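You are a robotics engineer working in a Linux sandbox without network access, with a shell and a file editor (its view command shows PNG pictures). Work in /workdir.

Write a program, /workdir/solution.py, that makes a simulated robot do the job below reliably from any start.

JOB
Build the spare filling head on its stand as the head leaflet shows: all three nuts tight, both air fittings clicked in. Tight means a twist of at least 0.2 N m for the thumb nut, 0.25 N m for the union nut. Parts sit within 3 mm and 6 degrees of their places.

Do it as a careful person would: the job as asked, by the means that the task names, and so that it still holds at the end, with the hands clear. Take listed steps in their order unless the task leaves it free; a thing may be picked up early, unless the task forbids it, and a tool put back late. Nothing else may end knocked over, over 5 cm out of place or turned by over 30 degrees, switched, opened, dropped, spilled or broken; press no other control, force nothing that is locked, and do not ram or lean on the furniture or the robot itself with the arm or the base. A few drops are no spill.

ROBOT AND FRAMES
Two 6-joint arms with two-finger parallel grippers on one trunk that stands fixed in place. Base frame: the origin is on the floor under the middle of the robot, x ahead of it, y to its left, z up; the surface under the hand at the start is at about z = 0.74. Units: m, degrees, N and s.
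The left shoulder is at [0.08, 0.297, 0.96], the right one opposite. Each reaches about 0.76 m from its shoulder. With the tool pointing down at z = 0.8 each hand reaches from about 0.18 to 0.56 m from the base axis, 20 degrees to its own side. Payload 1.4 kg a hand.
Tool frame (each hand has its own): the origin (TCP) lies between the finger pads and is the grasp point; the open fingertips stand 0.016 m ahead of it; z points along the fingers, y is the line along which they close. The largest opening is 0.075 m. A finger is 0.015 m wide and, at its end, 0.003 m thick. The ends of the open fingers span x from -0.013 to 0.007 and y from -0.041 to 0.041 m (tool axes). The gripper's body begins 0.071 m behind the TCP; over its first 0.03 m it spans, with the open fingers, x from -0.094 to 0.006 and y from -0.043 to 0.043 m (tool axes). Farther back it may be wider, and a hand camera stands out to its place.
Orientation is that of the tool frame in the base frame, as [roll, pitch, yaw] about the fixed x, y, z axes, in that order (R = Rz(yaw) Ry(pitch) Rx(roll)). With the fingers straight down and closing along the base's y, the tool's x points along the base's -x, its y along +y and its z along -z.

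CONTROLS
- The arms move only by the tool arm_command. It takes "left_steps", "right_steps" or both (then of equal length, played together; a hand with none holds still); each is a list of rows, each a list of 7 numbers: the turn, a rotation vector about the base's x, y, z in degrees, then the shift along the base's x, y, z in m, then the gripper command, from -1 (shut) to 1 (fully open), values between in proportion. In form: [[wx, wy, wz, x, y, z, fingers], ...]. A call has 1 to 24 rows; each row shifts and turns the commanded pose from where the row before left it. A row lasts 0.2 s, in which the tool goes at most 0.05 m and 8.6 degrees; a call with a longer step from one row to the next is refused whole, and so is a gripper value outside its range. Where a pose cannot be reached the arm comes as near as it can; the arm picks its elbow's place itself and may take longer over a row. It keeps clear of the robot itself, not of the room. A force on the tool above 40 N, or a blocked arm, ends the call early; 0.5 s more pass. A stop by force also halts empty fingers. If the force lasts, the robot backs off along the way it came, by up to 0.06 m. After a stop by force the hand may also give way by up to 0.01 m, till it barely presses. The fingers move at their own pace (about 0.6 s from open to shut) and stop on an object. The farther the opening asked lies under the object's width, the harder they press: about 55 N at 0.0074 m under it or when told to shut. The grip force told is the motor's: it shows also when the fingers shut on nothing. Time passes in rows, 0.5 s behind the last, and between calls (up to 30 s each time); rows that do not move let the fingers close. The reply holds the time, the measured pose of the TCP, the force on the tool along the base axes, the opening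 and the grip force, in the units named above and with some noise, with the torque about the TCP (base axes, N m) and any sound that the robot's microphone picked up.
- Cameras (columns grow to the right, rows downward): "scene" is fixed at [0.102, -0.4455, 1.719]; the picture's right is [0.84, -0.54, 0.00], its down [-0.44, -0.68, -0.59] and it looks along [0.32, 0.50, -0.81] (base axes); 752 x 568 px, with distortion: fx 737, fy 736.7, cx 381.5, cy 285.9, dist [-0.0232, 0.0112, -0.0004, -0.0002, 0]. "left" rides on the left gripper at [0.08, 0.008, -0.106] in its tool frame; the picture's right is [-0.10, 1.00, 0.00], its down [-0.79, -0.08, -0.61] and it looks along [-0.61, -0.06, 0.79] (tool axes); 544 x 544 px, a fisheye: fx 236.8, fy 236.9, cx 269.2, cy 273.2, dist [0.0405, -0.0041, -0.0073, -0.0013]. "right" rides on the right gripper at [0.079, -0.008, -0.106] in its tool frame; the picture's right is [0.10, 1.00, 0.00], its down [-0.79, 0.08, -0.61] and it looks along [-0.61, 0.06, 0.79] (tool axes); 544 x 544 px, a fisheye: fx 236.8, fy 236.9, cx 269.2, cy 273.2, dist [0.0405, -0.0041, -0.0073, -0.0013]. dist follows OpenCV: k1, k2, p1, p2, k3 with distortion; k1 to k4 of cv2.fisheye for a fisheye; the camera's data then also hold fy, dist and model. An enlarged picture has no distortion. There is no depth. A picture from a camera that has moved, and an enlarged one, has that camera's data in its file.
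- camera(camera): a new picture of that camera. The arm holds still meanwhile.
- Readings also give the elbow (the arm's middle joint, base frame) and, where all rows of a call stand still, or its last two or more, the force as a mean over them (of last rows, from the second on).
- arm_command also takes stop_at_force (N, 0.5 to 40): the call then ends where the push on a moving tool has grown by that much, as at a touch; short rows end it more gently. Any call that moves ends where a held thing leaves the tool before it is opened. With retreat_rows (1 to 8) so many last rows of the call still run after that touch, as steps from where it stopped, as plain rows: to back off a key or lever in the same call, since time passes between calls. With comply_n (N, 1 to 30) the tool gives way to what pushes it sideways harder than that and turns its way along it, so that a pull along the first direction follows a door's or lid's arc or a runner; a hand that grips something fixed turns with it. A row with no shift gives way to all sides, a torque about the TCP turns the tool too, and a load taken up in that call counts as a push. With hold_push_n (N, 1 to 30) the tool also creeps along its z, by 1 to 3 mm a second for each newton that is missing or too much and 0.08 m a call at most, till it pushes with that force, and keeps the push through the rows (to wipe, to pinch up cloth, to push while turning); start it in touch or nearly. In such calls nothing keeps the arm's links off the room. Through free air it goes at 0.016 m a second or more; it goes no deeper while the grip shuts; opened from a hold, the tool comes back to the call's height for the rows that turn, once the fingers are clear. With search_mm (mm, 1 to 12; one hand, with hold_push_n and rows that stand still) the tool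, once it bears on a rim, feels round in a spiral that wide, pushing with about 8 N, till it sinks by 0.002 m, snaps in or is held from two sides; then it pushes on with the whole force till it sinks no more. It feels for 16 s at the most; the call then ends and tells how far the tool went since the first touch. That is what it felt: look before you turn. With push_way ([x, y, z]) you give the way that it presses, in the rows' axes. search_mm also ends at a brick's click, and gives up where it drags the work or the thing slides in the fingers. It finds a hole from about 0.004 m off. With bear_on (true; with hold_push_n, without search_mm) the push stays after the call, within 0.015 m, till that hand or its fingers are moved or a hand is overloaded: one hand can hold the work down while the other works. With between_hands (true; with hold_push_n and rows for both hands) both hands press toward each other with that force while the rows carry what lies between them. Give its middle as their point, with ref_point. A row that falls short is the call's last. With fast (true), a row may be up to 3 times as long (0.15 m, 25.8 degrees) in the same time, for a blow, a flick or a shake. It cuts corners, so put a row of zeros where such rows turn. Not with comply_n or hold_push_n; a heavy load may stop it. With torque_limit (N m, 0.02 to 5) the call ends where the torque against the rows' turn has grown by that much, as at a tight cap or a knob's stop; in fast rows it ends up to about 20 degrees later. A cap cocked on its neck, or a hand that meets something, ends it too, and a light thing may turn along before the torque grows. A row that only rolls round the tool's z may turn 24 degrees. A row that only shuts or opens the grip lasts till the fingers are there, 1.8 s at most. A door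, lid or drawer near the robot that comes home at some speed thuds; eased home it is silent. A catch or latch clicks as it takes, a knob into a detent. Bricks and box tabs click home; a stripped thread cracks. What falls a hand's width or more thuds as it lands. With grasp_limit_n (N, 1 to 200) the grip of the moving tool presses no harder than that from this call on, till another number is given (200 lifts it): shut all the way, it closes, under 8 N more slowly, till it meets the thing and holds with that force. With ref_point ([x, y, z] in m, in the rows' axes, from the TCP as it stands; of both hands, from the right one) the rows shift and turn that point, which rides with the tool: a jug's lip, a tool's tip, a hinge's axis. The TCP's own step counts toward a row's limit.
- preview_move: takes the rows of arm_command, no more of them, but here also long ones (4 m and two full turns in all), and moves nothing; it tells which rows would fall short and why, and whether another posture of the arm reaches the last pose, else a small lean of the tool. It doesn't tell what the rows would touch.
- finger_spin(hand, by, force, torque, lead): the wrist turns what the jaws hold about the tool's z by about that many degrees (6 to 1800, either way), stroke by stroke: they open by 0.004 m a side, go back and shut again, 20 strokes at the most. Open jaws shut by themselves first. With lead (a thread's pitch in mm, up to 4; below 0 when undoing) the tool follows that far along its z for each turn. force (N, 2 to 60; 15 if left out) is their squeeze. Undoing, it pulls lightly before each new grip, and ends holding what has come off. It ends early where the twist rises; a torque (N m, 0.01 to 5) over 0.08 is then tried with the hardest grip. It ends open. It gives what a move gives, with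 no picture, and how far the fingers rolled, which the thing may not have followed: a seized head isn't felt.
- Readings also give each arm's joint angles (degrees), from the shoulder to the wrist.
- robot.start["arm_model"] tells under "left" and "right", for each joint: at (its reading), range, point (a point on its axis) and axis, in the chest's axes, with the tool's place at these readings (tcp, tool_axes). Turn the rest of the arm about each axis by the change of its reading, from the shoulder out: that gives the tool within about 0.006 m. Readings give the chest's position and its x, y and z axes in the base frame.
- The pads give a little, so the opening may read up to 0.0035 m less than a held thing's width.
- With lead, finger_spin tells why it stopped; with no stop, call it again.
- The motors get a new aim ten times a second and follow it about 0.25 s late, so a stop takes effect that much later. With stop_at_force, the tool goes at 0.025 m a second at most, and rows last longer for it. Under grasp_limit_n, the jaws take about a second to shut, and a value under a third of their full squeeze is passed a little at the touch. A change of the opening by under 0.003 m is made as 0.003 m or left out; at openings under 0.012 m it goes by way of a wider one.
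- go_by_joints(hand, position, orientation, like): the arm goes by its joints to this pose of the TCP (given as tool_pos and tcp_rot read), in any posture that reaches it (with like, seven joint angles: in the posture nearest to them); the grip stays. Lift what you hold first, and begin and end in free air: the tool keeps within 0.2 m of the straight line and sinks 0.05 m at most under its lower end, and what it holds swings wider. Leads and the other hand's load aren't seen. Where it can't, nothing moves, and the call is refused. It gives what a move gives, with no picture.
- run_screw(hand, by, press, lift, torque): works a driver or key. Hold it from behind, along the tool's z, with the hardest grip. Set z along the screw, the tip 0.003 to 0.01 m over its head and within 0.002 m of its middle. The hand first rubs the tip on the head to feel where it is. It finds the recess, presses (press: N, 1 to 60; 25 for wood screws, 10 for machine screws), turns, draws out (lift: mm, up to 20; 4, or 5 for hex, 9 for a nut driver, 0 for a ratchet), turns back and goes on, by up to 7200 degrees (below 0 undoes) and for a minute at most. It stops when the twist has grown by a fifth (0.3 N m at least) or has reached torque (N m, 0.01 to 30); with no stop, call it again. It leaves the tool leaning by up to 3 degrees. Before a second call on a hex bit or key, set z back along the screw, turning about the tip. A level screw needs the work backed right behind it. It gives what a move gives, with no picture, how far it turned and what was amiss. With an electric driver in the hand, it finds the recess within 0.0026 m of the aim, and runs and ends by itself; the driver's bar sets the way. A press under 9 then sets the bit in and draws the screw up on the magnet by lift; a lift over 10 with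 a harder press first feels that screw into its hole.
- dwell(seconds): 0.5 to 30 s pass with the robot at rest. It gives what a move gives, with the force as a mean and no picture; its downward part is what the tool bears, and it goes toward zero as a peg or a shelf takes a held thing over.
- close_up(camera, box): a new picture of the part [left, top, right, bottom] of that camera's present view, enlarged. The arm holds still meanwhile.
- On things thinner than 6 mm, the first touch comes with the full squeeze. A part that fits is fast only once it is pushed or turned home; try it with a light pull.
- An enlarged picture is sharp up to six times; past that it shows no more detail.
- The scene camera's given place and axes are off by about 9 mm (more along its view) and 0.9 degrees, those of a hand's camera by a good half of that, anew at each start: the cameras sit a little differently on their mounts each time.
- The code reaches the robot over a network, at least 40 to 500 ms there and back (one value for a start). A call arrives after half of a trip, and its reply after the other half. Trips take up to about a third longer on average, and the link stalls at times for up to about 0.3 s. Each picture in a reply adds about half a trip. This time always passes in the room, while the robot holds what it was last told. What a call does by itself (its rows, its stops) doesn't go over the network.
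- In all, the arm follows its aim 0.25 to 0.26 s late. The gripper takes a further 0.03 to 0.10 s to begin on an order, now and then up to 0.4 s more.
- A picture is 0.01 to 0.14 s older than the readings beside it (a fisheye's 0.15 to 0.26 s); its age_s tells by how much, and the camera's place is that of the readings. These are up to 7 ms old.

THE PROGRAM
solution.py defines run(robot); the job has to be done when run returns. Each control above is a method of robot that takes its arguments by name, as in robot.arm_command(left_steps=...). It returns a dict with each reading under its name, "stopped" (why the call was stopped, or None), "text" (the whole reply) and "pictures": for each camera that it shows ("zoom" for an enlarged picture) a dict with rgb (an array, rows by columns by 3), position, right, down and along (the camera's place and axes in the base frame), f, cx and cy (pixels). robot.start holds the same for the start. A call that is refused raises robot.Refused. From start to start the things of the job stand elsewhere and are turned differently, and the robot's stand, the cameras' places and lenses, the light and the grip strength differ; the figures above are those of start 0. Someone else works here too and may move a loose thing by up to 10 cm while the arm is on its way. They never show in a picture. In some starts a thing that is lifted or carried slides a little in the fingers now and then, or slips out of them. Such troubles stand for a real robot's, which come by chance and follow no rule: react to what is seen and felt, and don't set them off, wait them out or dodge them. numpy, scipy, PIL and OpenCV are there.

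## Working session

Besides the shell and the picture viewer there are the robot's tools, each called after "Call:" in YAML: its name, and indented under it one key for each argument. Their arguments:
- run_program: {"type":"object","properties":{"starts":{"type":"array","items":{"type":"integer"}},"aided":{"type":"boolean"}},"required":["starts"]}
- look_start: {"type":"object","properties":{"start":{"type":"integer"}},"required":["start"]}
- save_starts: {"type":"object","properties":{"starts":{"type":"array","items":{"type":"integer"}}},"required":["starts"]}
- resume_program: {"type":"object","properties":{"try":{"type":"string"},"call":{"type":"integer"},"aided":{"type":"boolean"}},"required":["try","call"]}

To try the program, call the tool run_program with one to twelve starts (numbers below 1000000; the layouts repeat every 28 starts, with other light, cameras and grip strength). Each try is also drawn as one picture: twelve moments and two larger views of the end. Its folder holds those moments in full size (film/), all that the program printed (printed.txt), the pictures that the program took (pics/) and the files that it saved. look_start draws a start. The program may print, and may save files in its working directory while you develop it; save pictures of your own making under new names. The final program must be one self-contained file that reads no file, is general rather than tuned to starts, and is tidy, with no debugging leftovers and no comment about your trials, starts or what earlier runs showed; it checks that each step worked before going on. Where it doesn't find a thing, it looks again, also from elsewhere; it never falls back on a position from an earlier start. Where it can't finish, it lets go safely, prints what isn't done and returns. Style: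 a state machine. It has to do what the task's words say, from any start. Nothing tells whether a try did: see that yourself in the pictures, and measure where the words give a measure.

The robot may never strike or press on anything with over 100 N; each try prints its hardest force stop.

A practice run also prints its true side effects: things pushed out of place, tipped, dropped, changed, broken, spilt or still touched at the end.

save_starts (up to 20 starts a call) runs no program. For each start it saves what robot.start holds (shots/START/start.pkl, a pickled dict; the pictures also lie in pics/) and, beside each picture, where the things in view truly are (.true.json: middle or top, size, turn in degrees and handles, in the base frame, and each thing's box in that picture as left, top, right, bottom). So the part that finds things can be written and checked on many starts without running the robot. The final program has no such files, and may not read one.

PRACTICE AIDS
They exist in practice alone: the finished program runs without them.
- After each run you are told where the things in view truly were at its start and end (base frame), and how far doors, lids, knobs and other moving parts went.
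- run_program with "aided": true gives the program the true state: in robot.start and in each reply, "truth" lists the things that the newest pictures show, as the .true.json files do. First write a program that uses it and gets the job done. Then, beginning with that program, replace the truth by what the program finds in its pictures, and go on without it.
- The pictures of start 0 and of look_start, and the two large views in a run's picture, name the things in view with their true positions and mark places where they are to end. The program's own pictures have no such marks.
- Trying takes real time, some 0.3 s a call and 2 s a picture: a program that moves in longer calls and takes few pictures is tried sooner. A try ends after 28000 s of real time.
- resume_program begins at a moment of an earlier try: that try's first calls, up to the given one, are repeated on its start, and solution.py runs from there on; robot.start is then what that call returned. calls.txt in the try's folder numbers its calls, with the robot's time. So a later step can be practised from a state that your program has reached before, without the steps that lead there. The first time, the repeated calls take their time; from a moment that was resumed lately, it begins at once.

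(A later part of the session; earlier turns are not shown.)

```bash
cd /workdir && cat src/e_calib.py src/f_arm.py
```

```text
# --------------------------------------------------------------------------
# Where the arms truly are, learnt from every picture of the bench
# --------------------------------------------------------------------------

def carry(offset):
    """Turns a twist about a point into the same twist about that point plus offset."""
    A = np.eye(6)
    A[:3, 3:] = np.cross(np.eye(3), offset).T
    return A


def root(covariance):
    """Twists, one a row, that span this covariance."""
    values, vectors = np.linalg.eigh(covariance)
    return (vectors * np.sqrt(np.maximum(values, 0))).T


class Calibration:
    """Estimates the base's place at the bench and, for each arm, the joints' offsets and sag."""
    BASE = [20 * MM, 20 * MM, 1.5 * MM, 1.5 * DEG]
    ARM = [*np.array([0.8, 1, 2, 3, 3, 3.5, 0, 1.5, 1, 0.5, 0.5, 0]) * DEG, *[MM] * 3, *[0.4 * DEG] * 3]
    PRIOR = np.array(BASE + ARM + ARM)
    SCATTER = np.diag([0.6 * MM] * 3 + [0.15 * DEG] * 3) ** 2

    def __init__(self, chains, base):
        self.chains = chains
        self.begin(base)

    def begin(self, base):
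        self.first_base, self.sightings, self.covariance = base, [], np.eye(len(self.PRIOR))
        self.adopt(np.zeros(len(self.PRIOR)))

    def adopt(self, state):
        self.state, values = state, state * self.PRIOR
        self.base = pose(values[:3], rot(EZ * values[3])) @ self.first_base
        arms = dict(zip(HANDS, values[4:].reshape(2, 3, 6)))
        self.offsets = {hand: arm[0] for hand, arm in arms.items()}
        self.sag = {hand: arm[1] for hand, arm in arms.items()}
        self.flange = {hand: motion(arm[2], np.zeros(3)) for hand, arm in arms.items()}

    @staticmethod
    def levers(q):
        upper, fore, slope = np.moveaxis(np.cumsum(q[..., 1:4], -1), -1, 0)
        elbow = np.cos(fore - 14 * DEG) + 0.4 * np.cos(slope) - 1
        return np.stack([0 * upper, 0.26 * (np.sin(upper) + elbow), elbow, np.cos(slope),
                         np.sin(q[..., 4]) * np.sin(slope), 0 * upper], -1)

    def error(self, hand, q):
        return self.offsets[hand] + self.sag[hand] * self.levers(q)

    def frames(self, hand, q):
        *links, tool = self.chains[hand].frames(q + self.error(hand, q))
        return [self.base @ frame for frame in (*links, tool @ self.flange[hand])]

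    def jacobian(self, hand, q):
        J = self.chains[hand].jacobian(q + self.error(hand, q))
        return np.vstack([self.base[:3, :3] @ J[:3], self.base[:3, :3] @ J[3:]])

    def solve(self, hand, T):
        true = self.chains[hand].solve(inv(self.base) @ T @ inv(self.flange[hand]))
        return true - self.error(hand, true - self.offsets[hand])

    def rates(self, hand, q):
        """The tool's pose, and how it moves with the state."""
        T, J = self.frames(hand, q)[-1], self.jacobian(hand, q)
        arm = np.hstack([J, J * self.levers(q), np.kron(np.eye(2), T[:3, :3])])
        arms = [arm * (side == hand) for side in HANDS]
        return T, np.hstack([carry(T[:3, 3])[:, [0, 1, 2, 5]], *arms]) * self.PRIOR

    def doubt(self, hand, q):
        """Covariance of the tool's pose."""
        A = self.rates(hand, q)[1]
        return A @ self.covariance @ A.T + self.SCATTER

    def learn(self, hand, q, seen, information):
        """Takes in that the tool was seen at this pose, with this information about its twist."""
        covariance = np.linalg.inv(information + np.eye(6)) + self.SCATTER
        self.sightings = self.sightings[:20] + self.sightings[20:][-50:]
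        self.sightings.append((hand, q, seen, root(np.linalg.inv(covariance))))
        for turn in range(3 if len(self.sightings) < 20 else 1):
            normal, pull = np.eye(len(self.state)), -self.state
            for side, angles, tool, whiten in self.sightings:
                T, A = self.rates(side, angles)
                A, miss = whiten @ A, whiten @ np.concatenate(gap(T, tool))
                expected = np.eye(6) + (turn == 0) * A @ self.covariance @ A.T
                trust = 1 / (1 + miss @ np.linalg.solve(expected, miss) / 20)
                normal, pull = normal + trust * A.T @ A, pull + trust * A.T @ miss
            self.covariance = np.linalg.inv(normal)
            self.adopt(self.state + self.covariance @ pull)


# --------------------------------------------------------------------------
# Moving an arm whose joints are soft and stick
# --------------------------------------------------------------------------

class Trouble(Exception):
    """A step did not go as planned."""


class Stop(Trouble):
    """The robot ended a move early."""


class Arm:
    """Drives one arm by its joints. All poses are in world axes."""
    STIFFNESS = np.array([80, 80, 80, 10, 10, 10])
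    BIAS = np.array([[0, -0.15, -0.23, 0.17, 0, 0], [0, 0, 0.28, -0.27, 0.4, 0]]) * DEG
    DRAG = np.array([[0.63, 1.22, 1.18, 1.41, 1.18, 1.0], [0, 2.7, 0.3, 0.39, 0, 0]]) * DEG
    YIELD = np.array([0.35, 0.65, 0.5, 0.4, 0.4, 0.42])
    SCATTER = np.array([0.1, 0.2, 0.2, 0.05, 0.05, 0.06]) * DEG
    STRIDE = np.array([5, 5, 6, 8, 8, 8]) * DEG
    JOINTS = np.arange(6)

    def __init__(self, robot, hand, calibration):
        self.robot, self.hand, self.calibration = robot, hand, calibration
        self.chain = calibration.chains[hand]
        self.mate, self.part, self.hold = None, None, np.eye(4)
        self.read(robot.start)
        self.aim, self.commanded, self.grip = self.q, self.chain.tool(self.q), OPEN
        self.drag, self.kick = np.zeros((2, 6)), np.full((2, 6), 1.33)

    def read(self, reply):
        self.reply, self.q = reply, self.chain.read(reply, self.hand)
        self.opening = reply[self.hand + "_opening"]
        if self.part is not None:
            self.part.T = self.T @ self.hold

    def carry(self, part):
        """From now on this part (or nothing) rides with the tool."""
        self.part = part
        if part is not None:
            self.hold = inv(self.T) @ part.T

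    def frames(self, q=None):
        return self.calibration.frames(self.hand, self.q if q is None else q)

    @property
    def T(self):
        return self.frames()[-1]

    @property
    def foot(self):
        return apply(self.calibration.base, self.chain.foot) * [1, 1, 0]

    def solve(self, T):
        return self.calibration.solve(self.hand, T)

    def jacobian(self, q, point):
        """Twist of the tool about one of its points, for each joint."""
        return carry(self.frames(q)[-1][:3, :3] @ point) @ self.calibration.jacobian(self.hand, q)

    def strain(self, q, force, point):
        """How far the aim must lead the joints for a point of the tool to exert this force."""
        return self.jacobian(q, point)[:3].T @ force / self.STIFFNESS

    def slack(self, q):
        """The aim at which the joints rest in the middle of their friction."""
        aim = q + self.BIAS[0] + self.BIAS[1] * Calibration.levers(q)
        if self.part is None:
            return aim
        return aim + self.strain(q, EZ * self.part.kind.weight, apply(self.hold, self.part.shape.middle))

    def rows(self, aims):
        """The rows that lead through these aims, each with the aim and the commanded pose that it ends on."""
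        lowest = np.maximum(self.chain.low, [-9, -9, 5 * DEG - math.atan2(*Chain.FORE), -9, -9, -9])
        ahead = [np.clip(aim, lowest, self.chain.high) for aim in aims[::-1]]
        here, T, rows = self.aim, self.commanded, []
        while ahead:
            shift, turn = gap(T, self.chain.tool(ahead[-1]))
            if norm(shift) > 49 * MM or norm(turn) > 8.5 * DEG:
                ahead.append((here + ahead[-1]) / 2)
            else:
                shift, turn = shift.round(4), (turn / DEG).round(2)
                here, T = ahead.pop(), pose(T[:3, 3] + shift, rot(turn * DEG) @ T[:3, :3])
                rows.append(([*map(float, (*turn, *shift)), float(2 * self.grip / OPEN - 1)], here, T))
        return rows

    def send(self, aims, **options):
        rows = self.rows(aims)
        for batch in np.array_split(np.arange(len(rows)), math.ceil(len(rows) / 24)):
            reply = self.robot.arm_command(**{self.hand + "_steps": [rows[index][0] for index in batch]}, **options)
            self.read(reply)
            self.mate.read(reply)
            self.aim, self.commanded = rows[batch[-1]][1:]
            if reply["stopped"] or any("out of reach" in key for key in reply):
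                self.retake()
                raise Stop(f"the {self.hand} arm {reply['stopped'] or 'fell short'}")

    def retake(self):
        """Aims the arm at where it is, so that its aim is known."""
        position, orientation, angles = (self.reply[self.hand + key] for key in ("_tool_pos", "_tcp_rot", "_joint angles"))
        self.aim = self.q
        self.commanded = pose(position, Rotation.from_euler("xyz", orientation, degrees=True).as_matrix())
        self.read(self.robot.go_by_joints(hand=self.hand, position=position, orientation=orientation, like=angles))

    def fingers(self, opening, force=200):
        self.grip = float(np.clip(opening, 0, OPEN))
        self.send([self.aim], grasp_limit_n=force)

    def lead(self, q, step):
        """How far the aim must run ahead of the joints for them to slide along a step."""
        drag = self.DRAG[0] + self.DRAG[1] * Calibration.levers(q) + self.drag[(step > 0) * 1, self.JOINTS]
        return np.clip(step / (0.1 * DEG), -1, 1) * drag

    def track(self, postures, pace):
        """Aims that draw the joints through these postures, slowly at first and at the end."""
        postures = np.array([self.q, *postures])
        steps = np.diff(postures, axis=0)
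        lengths = []
        for q, step in zip(postures, steps):
            twist = self.chain.jacobian(q + step / 2) @ step
            lengths.append(max(*abs(step) / self.STRIDE, norm(twist[:3]) / (38 * MM), norm(twist[3:]) / (7 * DEG), 1e-6))
        marks = np.cumsum([0, *lengths]) / pace
        speeds = np.array([0.1, 0.5] + [1] * max(0, math.ceil(marks[-1] - 1.45)) + [0.6, 0.2, 0.05])
        aims = []
        for mark in np.cumsum(speeds) * marks[-1] / speeds.sum():
            leg = min(np.searchsorted(marks, mark), len(steps)) - 1
            q = postures[leg] + steps[leg] * (mark - marks[leg]) * pace / lengths[leg]
            aims.append(self.slack(q) + self.lead(q, steps[leg]))
        return aims

    def glide(self, postures, pace=1.0, free=True):
        """Moves through these postures; in free air it learns the friction from where it ends."""
        last = postures[-1] - [self.q, *postures][-2]
        self.send(self.track(postures, pace) + [self.slack(postures[-1])])
        if free:
            short = np.clip((postures[-1] - self.q) * np.sign(last), -0.6 * DEG, 0.6 * DEG)
            self.drag[(last > 0) * 1, self.JOINTS] += 0.15 * short * (abs(last) > DEG)

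    def line(self, goal):
        """Postures along the straight way to a pose."""
        T = self.T
        shift, turn = gap(T, goal)
        count = math.ceil(max(norm(shift) / (25 * MM), norm(turn) / (10 * DEG), 0.1))
        return list(self.solve(np.array([between(T, goal, (k + 1) / count) for k in range(count)])))

    def nudge(self, step):
        """Shifts the joints by a small step, with a brief tug that just overcomes their friction."""
        before, side, way = self.q, ((step > 0) * 1, self.JOINTS), np.sign(step)
        tug = self.kick[side] * self.lead(before, way) + step / self.YIELD
        self.send([self.slack(before) + tug, self.slack(before + step)])
        moved = (self.q - before) * way
        short = np.clip((abs(step) - moved) / self.YIELD / self.DRAG[0], -0.4, 0.4)
        stuck = moved < np.minimum(0.04 * DEG, abs(step) / 2)
        self.kick[side] = np.clip(self.kick[side] + abs(way) * (0.25 * short + 0.06 * stuck), 0.9, 1.8)

    def settle(self, goal, point, way=EZ, across=MM, along=1.5 * MM, turn=1.5 * DEG, tries=8, sink=np.inf):
        """Nudges the arm till a point of the tool is where the goal has it, or has sunk too far under that."""
        def weights(across):
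            W = np.eye(6) / turn
            W[:3, :3] = np.eye(3) / across + np.outer(way, way) * (1 / along - 1 / across)
            return W

        def best_step(W, joints):
            options = []
            for count in range(1, len(joints) + 1):
                for some in map(list, itertools.combinations(joints, count)):
                    A, step = W @ J[:, some], np.zeros(6)
                    step[some] = np.linalg.lstsq(A, W @ miss, rcond=None)[0]
                    left = norm(W @ (miss - J @ step))
                    options.append((left ** 2 + norm(A * self.SCATTER[some]) ** 2 / 2, left, step))
            return min(options, key=lambda option: option[0])[1:]

        for attempt in range(tries + 1):
            T, J = self.T, self.jacobian(self.q, point)
            miss = np.concatenate([apply(goal, point) - apply(T, point), gap(T, goal)[1]])
            if norm(weights(across) @ miss) < 1:
                return True
            if attempt == tries or miss[2] > sink:
                return False
            left, step = best_step(weights(across), (3, 4, 5))
            if left > 0.75 and attempt < tries - 3:
                step = best_step(weights(max(across, 2.5 * MM)), range(6))[1]
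            if abs(step).max() > 1.2 * DEG:
                self.glide([self.q + step], pace=0.3, free=False)
            else:
                self.nudge(step)

    def relax(self):
        self.send([self.slack(self.q)])

    def press(self, postures, point, force, shake=0.0, rounds=1, pace=0.3):
        """Moves through these postures and ends bearing down on a point, shaking the wrist if asked."""
        q = postures[-1]
        aims, push = self.track(postures, pace), self.strain(q, -EZ * force, point)
        firm = aims[-1] + push
        aims += [aims[-1] + push * share for share in np.linspace(0, 1, 2 + int(force / 5))[1:]]
        if shake:
            firm[3:] = (self.slack(q) + push)[3:]
            sway = abs(self.lead(q, np.ones(6))) + shake
            for k in range(1, 6 * rounds + 1):
                aims.append(firm + sway * min(1, k / 4) * [0, 0, 0, math.cos(k), math.sin(k), math.cos(1.6 * k)])
        self.send(aims + [firm])

    def stroke(self, postures, point, force, pace, **options):
        """Turns a nut through these postures, bearing down on it; gives the torque met at the end."""
        self.send([aim + self.strain(aim, -EZ * force, point) for aim in self.track(postures[1:], pace)], **options)
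        way = np.linalg.solve(self.jacobian(self.q, point), [0, 0, 0, 0, 0, -1])
        return self.STIFFNESS * (self.aim - self.slack(self.q) - self.lead(self.q, way)) @ way
```

```bash
cd /workdir && cat src/g_parts.py src/h_sight.py
```

```text
# --------------------------------------------------------------------------
# The job: what goes where, in the leaflet's order
# --------------------------------------------------------------------------

class Kind:
    """A kind of part. Lengths are given in mm, angles in degrees.

    seat: height of its foot once it is fitted. pinches: where the fingertips
    go, as a point, the turn of the hand and the width. gates: heights over the
    seat at which it enters a close fit. rests: the tilts at which it can lie.
    folds: how many turns about its axis look alike (0: all). drop: how far
    over the seat the fingers have to let go.
    """
    TILTS = np.array([*range(-130, 141, 10), 35, 45, 55]) * DEG

    def __init__(self, name, shape, weight, seat, pinches, gates, rests, folds=0, squeeze=200, drop=0, nose=0,
                 thread=(0, 0), torque=0, click=False):
        self.name, self.shape, self.weight, self.folds, self.squeeze = name, shape, weight, folds, squeeze
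        self.seat, self.gates, self.drop, self.click = seat * MM, np.array(gates) * MM, drop * MM, click
        (self.thread, self.pitch), self.torque = np.array(thread) * MM, torque
        self.nose, self.turn = nose * MM, min(1.5 * DEG, 0.6 * MM / shape.radius * (1 if folds else 2))
        self.pinches = [(np.array(point) * MM, turn * DEG, width * MM) for point, turn, width in pinches]
        self.turns = hinge(2, np.linspace(0, 2 * math.pi, folds or 24, endpoint=False))
        self.points = shape.creases(max(4 * MM, shape.radius / 6))[:, :3]
        self.rests = [self.resting(rot(EY * tilt * DEG) @ rot(EZ * roll * DEG)) for tilt in rests
                      for roll in ((0, 90) if folds and tilt % 180 else (0,))]

    def resting(self, rotation):
        """The pose with this rotation on the table, its middle over the origin."""
        middle = rotation @ self.shape.middle
        return pose((-middle[0], -middle[1], -(self.points @ rotation[2]).min()), rotation)

    def grips(self):
        """Poses of the tool in the part's axes, with the width held and the tool's tilt."""
        found = []
        for (point, turn, width), tilt in itertools.product(self.pinches, self.TILTS):
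            rise = (6 * abs(math.sin(tilt)) + 4.5 * max(math.cos(tilt), 0)) * MM
            T = pose(point + EZ * rise, leaning(turn, tilt)) @ pose(-PAD + EZ * 2 * MM * (width > 35 * MM and tilt > 1))
            fingers = both_fingers(width + 6 * MM)
            if self.shape.distance(apply(T, np.vstack([fingers, HAND_BALLS])[:, :3])).min() > 1.5 * MM:
                found.append((T, width, tilt))
        return [np.array(column) for column in zip(*found)]

    def nearest(self, goal, T):
        """Of the poses that look like the goal, the one nearest to T."""
        if not self.folds:
            return pose(goal[:3, 3], rot(swing(T[:3, 2], goal[:3, 2])) @ T[:3, :3])
        return max(goal @ self.turns, key=lambda option: option[:3, 0] @ T[:3, 0])


def around(height, width, turns=(0,)):
    return [((0, 0, height), turn, width) for turn in turns]


BUFFERS = Kind("buffer", BUFFER, 0.05, 78, around(2.5, 22), [36], [0, 90])
THUMB_NUTS = Kind("thumb nut", THUMB_NUT, 0.55, 100, around(8.5, 26), [14], [0, 90, 180], thread=(7, 1.25), torque=0.2)
STEPS = [
    (BUFFERS, -POST_X, None),
    (BUFFERS, POST_X, None),
    (Kind("drip dish", DISH, 0.2, 8, [((x, 0, 8), turn, 1.8) for x in (39.1,) for turn in (90, 270)]
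          + [((0, y, 8), turn, 1.8) for y in (26.1,) for turn in (0, 180)], [5], [0, 180], folds=2), VALVE_X, None),
    (Kind("carrier plate", PLATE, 3.2, 90, [((-4, 0, 1), turn, 31) for turn in (90, 270)]
          + [((-4, 0, 1), turn, 60) for turn in (0, 180)], [24], [0], folds=1), 0, None),
    (THUMB_NUTS, -POST_X, None),
    (THUMB_NUTS, POST_X, None),
    (Kind("valve body", VALVE_BODY, 3.5, 45.5, around(66, 49, range(0, 180, 15)), [54.5, 6.7], [0, 90, 180], folds=2),
     VALVE_X, PLATE),
    (Kind("nozzle liner", LINER, 1.1, 34, around(92, 41), [74.5], [0, 58, 70, 82, 90, 180], drop=2, nose=16), VALVE_X, VALVE_BODY),
    (Kind("valve stem", STEM, 1.0, 56, around(86, 10), [25], [0, 83], nose=30), VALVE_X, LINER),
    (Kind("valve gasket", GASKET, 0.03, 124.5, around(-1.5, 49), [12.5], [0], squeeze=5, drop=3), VALVE_X, LINER),
    (Kind("valve spring", SPRING, 0.05, 115.6, around(15, 25), [21.5], [0, 90], drop=9), VALVE_X, LINER),
    (Kind("air cylinder", CYLINDER, 1.5, 129.5, around(33, 40), [7.5], [0, 97, 180]), VALVE_X, LINER),
    (Kind("union nut", UNION_NUT, 2.0, 113, around(18, 58.5), [34], [0, 90, 180], nose=30, thread=(8, 2), torque=0.25), VALVE_X, CYLINDER),
    (Kind("photo eye", PHOTO_EYE, 0.2, 80, around(30, 14.7), [20], [0, 93]), EYE_X, PLATE),
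    (Kind("cap gripper", CAP_GRIPPER, 1.4, 41.2, around(67, 31.8, [90]) + around(67, 27.8), [58.8, 36.8], [0, 85, 180],
          folds=2), WINDOW_X, PLATE),
    (Kind("black air fitting", BLACK_FITTING, 0.05, 112.2, around(16, 12.6), [9], [0, 91, 180], click=True),
     WINDOW_X, CAP_GRIPPER),
    (Kind("blue air fitting", BLUE_FITTING, 0.05, 168.5, around(16, 14.6), [9], [0, 91, 180], click=True),
     VALVE_X, CYLINDER),
]


class Part(Body):
    """A part of the job, to be fitted into its host. Its pose T is None while its place is unknown."""

    def __init__(self, kind, x, host):
        super().__init__(kind.shape, None)
        self.kind, self.host, self.drawn = kind, host, pose((x * MM, 0, kind.seat))
        self.seated, self.firm, self.done, self.handled = False, not (kind.thread or kind.click), False, 0

    @property
    def seat(self):
        """Its place as drawn, shifted by the play that its host has taken up."""
        if self.host is None or not self.host.seated:
            return self.drawn
        mouth = np.append(self.drawn[:2, 3], self.host.kind.seat + self.host.shape.high[2])
        play = apply(self.host.T @ inv(self.host.kind.nearest(self.host.drawn, self.host.T)), mouth) - mouth
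        return shifted(self.drawn, np.clip(play, -1.5 * MM, 1.5 * MM) * [1, 1, 0])

    def floor(self, T):
        return apply(T, self.kind.points)[:, 2].min()


class World:
    """All that is known to be on and around the bench."""
    AREA = np.array([[-428, -270], [550, 320]]) * MM

    def __init__(self):
        self.table, self.stand = Body(TABLE, pose()), Body(STAND, pose())
        self.posts = [Body(POST, pose(EX * x * MM)) for x in (-POST_X, POST_X)]
        self.holder, self.rest = Body(HOLDER, pose((-0.26, -0.05, 0))), Body(REST, pose((0.29, -0.16, 0)))
        self.bench = [self.stand, *self.posts, self.holder, self.rest, self.table]
        self.surroundings, self.leaflet = Body(SURROUNDINGS, pose()), Body(LEAFLET, pose(EY * 0.1))
        self.parts = []
        for kind, x, host in STEPS:
            self.parts.append(Part(kind, x, next((part for part in self.parts if part.shape is host), None)))

    def fixed(self, but=None):
        return self.bench + [part for part in self.parts if part.seated and part is not but]

    def loose(self):
        return [part for part in self.parts if part.T is not None and not part.seated]

    def bodies(self, *but):
        return [*self.bench, self.leaflet] + [part for part in self.parts if part.T is not None and part not in but]

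    def before(self, part):
        """The bench as it will be when it is this part's turn, without the loose parts."""
        return [*self.bench, self.leaflet] + [Body(p.shape, p.drawn) for p in self.parts[:self.parts.index(part)]]

    def grid(self, step):
        xs, ys = (np.arange(low + step / 2, high, step) for low, high in self.AREA.T)
        return np.stack([*np.meshgrid(xs, ys), np.zeros((len(ys), len(xs)))], -1)


# --------------------------------------------------------------------------
# Taking pictures whose viewpoints are known
# --------------------------------------------------------------------------

class Eyes:
    """The three cameras."""
    MOST_ZOOM = 6
    SCENE_SPREAD = np.diag([5 * MM, 5 * MM, 8 * MM] + [0.9 * DEG] * 3)

    def __init__(self, robot, arms, calibration, world):
        self.robot, self.arms, self.calibration, self.world = robot, arms, calibration, world
        self.first = robot.start["pictures"]
        self.mounts = {hand: inv(arm.chain.tool(arm.q)) @ View(self.first[hand]).told for hand, arm in arms.items()}
        self.scene = calibration.base @ View(self.first["scene"]).told

    def view(self, camera, picture=None, postures=None):
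        """A view from this camera with the arms where they are, or in other postures."""
        view = View(picture or self.first[camera])
        frames = {hand: arm.frames((postures or {}).get(hand)) for hand, arm in self.arms.items()}
        view.camera = camera
        view.T = self.scene if camera == "scene" else frames[camera][-1] @ self.mounts[camera]
        for hand, arm in self.arms.items():
            view.screens += arm_bodies(frames[hand], arm.opening, hand != camera)
        return view

    def take(self, camera):
        return self.view(camera, self.robot.camera(camera=camera)["pictures"][camera])

    def enlarge(self, camera, middle, zoom):
        size = self.view(camera).lens.size
        span = np.rint(size / np.clip(zoom, 1.5, self.MOST_ZOOM))
        middle = np.clip(middle, span / 2, size - span / 2)
        while camera in HANDS and norm(abs(middle - size / 2) + span / 2) > 0.6 * size[0]:
            middle += 0.03 * (size / 2 - middle)
        corner = np.clip(np.rint(middle - span / 2), 0, size - span)
        reply = self.robot.close_up(camera=camera, box=[int(edge) for edge in (*corner, *corner + span)])
        return self.view(camera, reply["pictures"]["zoom"])

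    def zoom(self, camera, points):
        """An enlarged picture that just holds these points."""
        whole = self.view(camera)
        pixels = np.clip(whole.pixels(points), 0, whole.lens.size)
        low, high = pixels.min(0), pixels.max(0)
        return self.enlarge(camera, (low + high) / 2, (whole.lens.size / (high - low + 1)).min())

    def visible(self, view, points, bodies=()):
        return view.lens.covers(view.pixels(points)) & in_sight(points, view.eye, [*view.screens, *bodies])

    def tiles(self, camera, points, zoom, most):
        """Enlarged pictures that together show these points."""
        whole = self.view(camera)
        pixels = whole.pixels(points[self.visible(whole, points, [self.world.leaflet])])
        pixels = pixels[whole.lens.covers(pixels, 22 * whole.lens.fisheye)]
        half, enough, views = whole.lens.size / zoom / 2, len(pixels) / 50, []
        while len(pixels) > enough and len(views) < most:
            inside = (abs(pixels[:, None] - pixels) < half - 3).all(-1)
            chosen = inside[inside.sum(1).argmax()]
            views.append(self.enlarge(camera, (pixels[chosen].min(0) + pixels[chosen].max(0)) / 2, zoom))
            pixels = pixels[~chosen]
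        return views

    def register(self, views, but=None):
        """Corrects the pose of views from one place by the fixed things in them; tells if it could."""
        camera = views[0].camera
        arm = self.arms.get(camera)
        if arm is None:
            about, spread = np.zeros(3), self.SCENE_SPREAD / 10
        else:
            about, spread = arm.T[:3, 3], root(self.calibration.doubt(camera, arm.q))
        match = Match(views, self.world.fixed(but), self.world.bodies(), about).fit(spread)
        if match.support < 0.3 or match.count < 60:
            return False
        for view in views:
            view.T = inv(match.M) @ view.T
        if arm is not None and match.support > 0.38:
            self.calibration.learn(camera, arm.q, inv(match.M) @ arm.T, match.information / 2)
        return True

    def find_bench(self):
        """Finds the bench and the leaflet in the scene camera's picture."""
        view = self.take("scene")
        match = Match([view], self.world.bench, spacing=3).search(twists([EX * 0.25, EY * 0.12]), 2)
        view.T, base = inv(match.M) @ view.T, inv(match.M) @ self.calibration.base
        match = Match([view], self.world.bench, spacing=3).fit(self.SCENE_SPREAD)
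        if match.support < 0.3:
            raise Trouble("the stand is not in sight")
        self.scene = view.T = inv(match.M) @ view.T
        self.calibration.begin(base)
        tries = [Match([view], [Body(LEAFLET_EDGES, hinge(2, turn * DEG, EY * 0.15))], about=EY * 0.15)
                 .search(twists([EX * 0.16, EY * 0.09]), 2) for turn in range(-20, 21, 2)]
        best = max(tries, key=lambda match: match.score).refine(twists([EX * 0.1, EY * 0.1], [EZ * 3 * DEG]))
        self.world.leaflet.T = best.M @ best.bodies[0].T

    def find_mount(self, hand):
        """Finds how a hand's camera sits, by the fingers in its pictures."""
        arm = self.arms[hand]
        views = [self.take(hand), self.zoom(hand, apply(arm.T, np.array(box((-20, 10), (-28, 28), (-10, 20))) * MM))]
        fingers = [Body(shape, pose(EY * side * arm.opening / 2)) for side, shape in FINGER_EDGES.items()]
        for view in views:
            view.T, view.screens = self.mounts[hand], []
        rough = Match(views[:1], fingers, about=views[0].eye, spacing=2).search(twists(np.eye(3) * 14 * MM), 1.5)
        rough.refine(np.diag([5 * MM] * 3 + [0.5 * DEG] * 3))
        fine = Match(views, fingers, about=views[0].eye, spacing=3)
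        fine.twist = rough.twist
        fine.refine(np.diag([5 * MM] * 3 + [0.5 * DEG] * 3), (4, 3, 2, 1.5))
        if fine.support > 0.5:
            self.mounts[hand] = inv(fine.M) @ self.mounts[hand]
        return fine.support > 0.5
```

```bash
cd /workdir && cat src/j_plan.py
```

```text
# --------------------------------------------------------------------------
# Planning: grips, places to set a part down, and ways through the air
# --------------------------------------------------------------------------

PARK = np.array([0, -40, 35, 75, 0, 0]) * DEG
HOVER = 28 * MM


@dataclasses.dataclass
class Move:
    """One carry of a part: the tool's poses at both ends, and the part's pose at the end."""
    cost: float
    part: Part
    arm: Arm
    width: float
    opening: float
    grip: np.ndarray
    place: np.ndarray
    goal: np.ndarray
    final: bool


class Planner:
    MARGINS = (9 * MM, 5.5 * MM)
    ROOMY, AIRY = 8 * MM, 18 * MM

    def __init__(self, arms, calibration, world):
        self.arms, self.calibration, self.world = arms, calibration, world

    def slack(self, arm, postures, opening, bodies, enough, floor=None, load=()):
        """How far the arm keeps clear beyond its margins; fingertips may come down to a floor."""
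        centres, radii = arm_balls(arm.frames(postures), opening, load)
        if floor is not None:
            centres[..., 2] += np.clip(floor + 9 * MM - centres[..., 2], 0, 4.5 * MM) * (radii < 2.6 * MM)
        return clearance(centres, radii, [*bodies, self.world.surroundings, Body(TRUNK, self.calibration.base)], enough)

    def entry(self, part):
        """The height over its seat at which a part is well clear of what it goes into."""
        lifts = np.arange(0, 140, 2) * MM
        points = apply(part.drawn, part.kind.points) + lifts[:, None, None] * EZ
        far = clearance(points, np.zeros(points.shape[1]), self.world.before(part), 20 * MM)
        return lifts[far < 11 * MM].max()

    def effort(self, arm, tools, lifts):
        """How awkward these tool poses are for an arm, and its postures there at each lift."""
        postures = arm.solve(np.stack([shifted(tools, EZ * lift) for lift in lifts], -3))
        room = arm.chain.room(postures).min(-1)
        cost = 2 * np.maximum(0, 1 - room / (22 * DEG)) ** 2 + postures[..., 0, 4:] ** 2 @ [0.5, 0.25]
        return np.where(room > 4.5 * DEG, cost, np.inf), postures

    def holds(self, arm, part, T, lift, bodies=None, seat=False, wanted=True):
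        """For each grip of a part at pose T: the least cost, the tool's pose and the opening."""
        grips, widths, tilts = part.kind.grips
        if not part.kind.folds and abs(T[2, 2]) < 0.9:
            T = T @ hinge(2, bearing(T[2, :2]))
        tools = T @ part.kind.turns @ grips[:, None]
        cost, postures = self.effort(arm, tools, np.linspace(0, 1, 3) ** 1.5 * lift)
        cost[(abs(tools[..., 2, 1]) > 0.2) | (tools[..., 2, 2] > 0.2) | ~np.reshape(wanted, (-1, 1))] = np.inf
        cost += ((np.arccos(np.clip(-tools[..., 2, 2], -1, 1)) - 20 * DEG) / ((40 if seat else 60) * DEG)) ** 2
        openings = np.zeros(cost.shape)
        for width in np.unique(widths) if bodies is not None else ():
            chosen = np.nonzero(np.isfinite(cost) & (widths == width)[:, None])
            if len(chosen[0]):
                tried = np.minimum(width + 2 * np.array(self.MARGINS), OPEN)
                slack = np.array([self.slack(arm, postures[chosen].reshape(-1, 6), opening, bodies, self.ROOMY,
                                             part.floor(T)).reshape(-1, 3).min(1) for opening in tried])
                crowding = np.where(slack > 0, 2 * (1 - slack / self.ROOMY) ** 2, np.inf) + [[0], [0.3 * (not seat)]]
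                cost[chosen] += crowding.min(0)
                openings[chosen] = tried[crowding.argmin(0)]
        best = np.arange(len(cost)), cost.argmin(1)
        return cost[best], tools[best], openings[best]

    def seat_holds(self, arm, part, bodies):
        T = shifted(part.drawn, EZ * part.kind.drop)
        return self.holds(arm, part, T, self.entry(part) - part.kind.drop, bodies, seat=True)

    @functools.lru_cache(maxsize=40)
    def later_holds(self, arm, part):
        return self.seat_holds(arm, part, self.world.before(part))

    @staticmethod
    def move(part, arm, pick, place, goal, final):
        best = (pick[0] + place[0]).argmin()
        return Move(pick[0][best] + place[0][best], part, arm, part.kind.grips[1][best], pick[2][best],
                    inv(part.T) @ pick[1][best], place[1][best], goal, final)

    def direct(self, part, bodies):
        """The best move that takes a part straight to its seat; its cost may be infinite."""
        moves = []
        for arm in self.arms.values():
            pick = self.holds(arm, part, part.T, HOVER, bodies)
            moves.append(self.move(part, arm, pick, self.seat_holds(arm, part, bodies), part.seat, True))
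        return min(moves, key=lambda move: move.cost)

    def onward(self, part, T, bodies=None):
        """The cost of taking a part from pose T to its seat when its turn has come."""
        costs = []
        for arm in self.arms.values():
            seat = self.later_holds(arm, part)[0]
            costs.append((self.holds(arm, part, T, HOVER, bodies, wanted=np.isfinite(seat))[0] + seat).min())
        return min(costs)

    def spots(self, part):
        """Free places on the table, each with a cost for how cramped it is."""
        cells = self.world.grid(15 * MM).reshape(-1, 3)
        columns = cells[:, None] + np.array([4, 20, 60])[:, None] * EZ * MM
        things = [body for body in self.world.bodies(part) if body is not self.world.table]
        free = np.minimum(clearance(columns, np.zeros(3), things, 0.2), (cells[:, :2] - self.world.AREA[0]).min(1))
        free -= np.sort(part.shape.high - part.shape.low)[1] / 2
        shoulders = np.array([apply(self.calibration.base, arm.chain.foot) for arm in self.arms.values()])
        away = np.linalg.norm((cells[:, None] - shoulders)[..., :2], axis=-1)
        cost = 2 * np.maximum(0, 1 - free / (45 * MM)) ** 2
        rank = np.where(free > 12 * MM, cost + (away.min(1) / 0.1 - 3.6) ** 2 + away.max(1) / 0.3, np.inf)
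        found = []
        while len(found) < 10 and np.isfinite(rank.min()):
            found.append((cells[rank.argmin()], cost[rank.argmin()]))
            rank[np.linalg.norm(cells - found[-1][0], axis=1) < 60 * MM] = np.inf
        return found

    def stage(self, part, keep_clear=None):
        """The best move that sets a part down where it can be taken to its seat from, or None."""
        bodies = self.world.bodies(part)
        picks = {arm: self.holds(arm, part, part.T, HOVER, bodies) for arm in self.arms.values()}
        picks = {arm: pick for arm, pick in picks.items() if np.isfinite(pick[0]).any()}
        things = [body for body in bodies if body is not self.world.table]
        rests = [rest for rest in part.kind.rests if rest[2, 2] > 0.9 or (abs(rest[2, 2]) < 0.13 and part.T[2, 2] < 0.9)]
        options = []
        for (spot, cramped), rest in itertools.product(self.spots(part) if picks else (), rests):
            period = 360 if rest[2, 2] < 0.9 else 360 // (part.kind.folds or 360)
            for turn in range(0, period, 30):
                T = hinge(2, turn * DEG, spot) @ rest
                points = apply(T, part.kind.points)
                if clearance(points[None], np.zeros(len(points)), things, 20 * MM)[0] < 10 * MM:
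                    continue
                if keep_clear is not None and norm(spot - keep_clear) < 0.15:
                    continue
                onward = self.onward(part, T) if part.T[2, 2] > -0.9 else min(self.onward(part, T), 9)
                for arm, pick in picks.items() if np.isfinite(onward) else ():
                    options.append((cramped + onward + (pick[0] + self.holds(arm, part, T, HOVER)[0]).min(), cramped, arm, T))
        moves, later = [], self.world.before(part) + [p for p in self.world.loose() if p is not part]
        for hope, cramped, arm, T in sorted(options, key=lambda option: option[0])[:40]:
            if not np.isfinite(hope) or len(moves) == 5:
                break
            place = self.holds(arm, part, T, HOVER, bodies, wanted=np.isfinite(picks[arm][0]))
            move = self.move(part, arm, picks[arm], place, T, False)
            if np.isfinite(move.cost) and part.T[2, 2] > -0.9:
                move.cost += cramped + self.onward(part, T, later)
            if np.isfinite(move.cost):
                moves.append(move)
        return min(moves, key=lambda move: move.cost, default=None)

    def unblock(self, part):
        """A move that takes away the nearest loose part that hems this one in, or None."""
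        near = sorted((p for p in self.world.loose() if p is not part), key=lambda p: norm(p.middle - part.middle))
        for hope in (self.direct, self.any_hold):
            for count, neighbour in enumerate(near):
                if np.isfinite(hope(part, self.world.bodies(part, *near[:count + 1])).cost):
                    move = self.stage(neighbour, keep_clear=part.middle)
                    if move:
                        return move
        return None

    def any_hold(self, part, bodies):
        picks = [(arm, self.holds(arm, part, part.T, HOVER, bodies)) for arm in self.arms.values()]
        return min((self.move(part, arm, pick, pick, part.T, False) for arm, pick in picks), key=lambda move: move.cost)

    def in_the_way(self, part):
        """Tells if a loose part has to be moved before the head is built up over it or in front of it."""
        points = abs(apply(part.T, part.kind.points))
        if ((points[:, 0] < 134 * MM) & (points[:, 1] < 42 * MM)).any():
            return True
        later = self.any_hold(part, self.world.before(part)).cost
        return later > self.any_hold(part, self.world.before(self.world.parts[0])).cost + 3

    def plan(self, part):
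        """The next move toward seating a part."""
        direct = self.direct(part, self.world.bodies(part))
        staged = self.stage(part) if direct.cost > 6 else None
        if staged and staged.cost < direct.cost + 1 - 2 * part.handled:
            return staged
        return direct if np.isfinite(direct.cost) else self.unblock(part)

    def sweep(self, part):
        """The best stroke round a nut: arm, opening, the tool's poses over its foot, and the easiest one's index."""
        angles, options = np.arange(720, 0, -10) * DEG, []
        for arm, (grip, width, tilt) in itertools.product(self.arms.values(), zip(*part.kind.grips)):
            if 0 <= tilt < 61 * DEG:
                tools, opening = hinge(2, angles) @ grip, min(width + 22 * MM, OPEN)
                postures = arm.solve(part.drawn @ tools)
                friction = abs(np.gradient(postures, 10 * DEG, axis=0)) @ (Arm.STIFFNESS * Arm.DRAG[0])
                free = (arm.chain.room(postures) > 9 * DEG) & (abs(postures[:, 4]) < 65 * DEG) & (friction < 2.5)
                free &= self.slack(arm, postures, opening, self.world.bodies(part), self.ROOMY, part.kind.seat) > 0
                for run in ndimage.find_objects(ndimage.label(free)[0]):
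                    spare = max(0, len(tools[run]) - 17) // 2
                    run = slice(run[0].start + spare, run[0].stop - spare)
                    if len(tools[run]) > 5:
                        merit = len(tools[run]) - 4 * friction[run].mean() - 4 * friction[run].min()
                        options.append((merit, arm, opening, tools[run], 3 + friction[run][3:].argmin()))
        if not options:
            raise Trouble(f"no room to turn the {part.kind.name}")
        return max(options, key=lambda option: option[0])[1:]

    def ladder(self, arm, q):
        """Ways out of a posture: straight up by more and more, and then also back."""
        T = arm.frames(q)[-1]
        back = (apply(self.calibration.base, arm.chain.foot) - T[:3, 3]) * [1, 1, 0]
        back *= max(0, 1 - 0.3 / norm(back))
        ways, up = [[q]], [q]
        for lift in np.array([25, 55, 95, 140, 190, 245, 300]) * MM:
            if T[2, 3] + lift < 0.36:
                over, aside = (np.clip(arm.solve(shifted(T, EZ * lift + shift)), arm.chain.low + 4 * DEG,
                                       arm.chain.high - 4 * DEG) for shift in (0, back))
                up = up + [over]
                ways += [up, up + [aside]]
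        return ways

    def route(self, arm, goal):
        """Postures that lead an arm to this one clear of everything, or None."""
        mate = arm.mate
        bodies = self.world.bodies(arm.part) + arm_bodies(mate.frames(), mate.opening)
        load = [np.insert(apply(arm.hold, arm.part.kind.points), 3, 0, axis=1)] if arm.part else []

        @functools.cache
        def slack(a, b):
            postures = np.linspace(a, b, 2 + int(max(abs(np.subtract(a, b)) * [3, 3, 2, 1.5, 1, 1]) / (6 * DEG)))
            return self.slack(arm, postures, max(arm.opening, arm.grip), bodies, self.AIRY, load=load).min()

        def length(way):
            return (abs(np.diff(way, axis=0)) / Arm.STRIDE).max(1).sum()

        def climbs(way):
            least = min(slack(way[0], way[0]) - 1.5 * MM, 3 * MM)
            return all(slack(a, b) >= least for a, b in itertools.pairwise(way))

        outs, ins = ([way for way in (list(map(tuple, way)) for way in self.ladder(arm, q)) if climbs(way)]
                     for q in (arm.q, goal))
        ways = sorted(itertools.product(outs, ins), key=lambda pair: length(pair[0] + pair[1][::-1]))
        for wanted in (self.AIRY, self.AIRY / 2, 2 * MM):
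            for out, home in ways:
                if slack(out[-1], home[-1]) >= wanted:
                    return list(np.array(out[1:] + home[::-1]))
        return None
```

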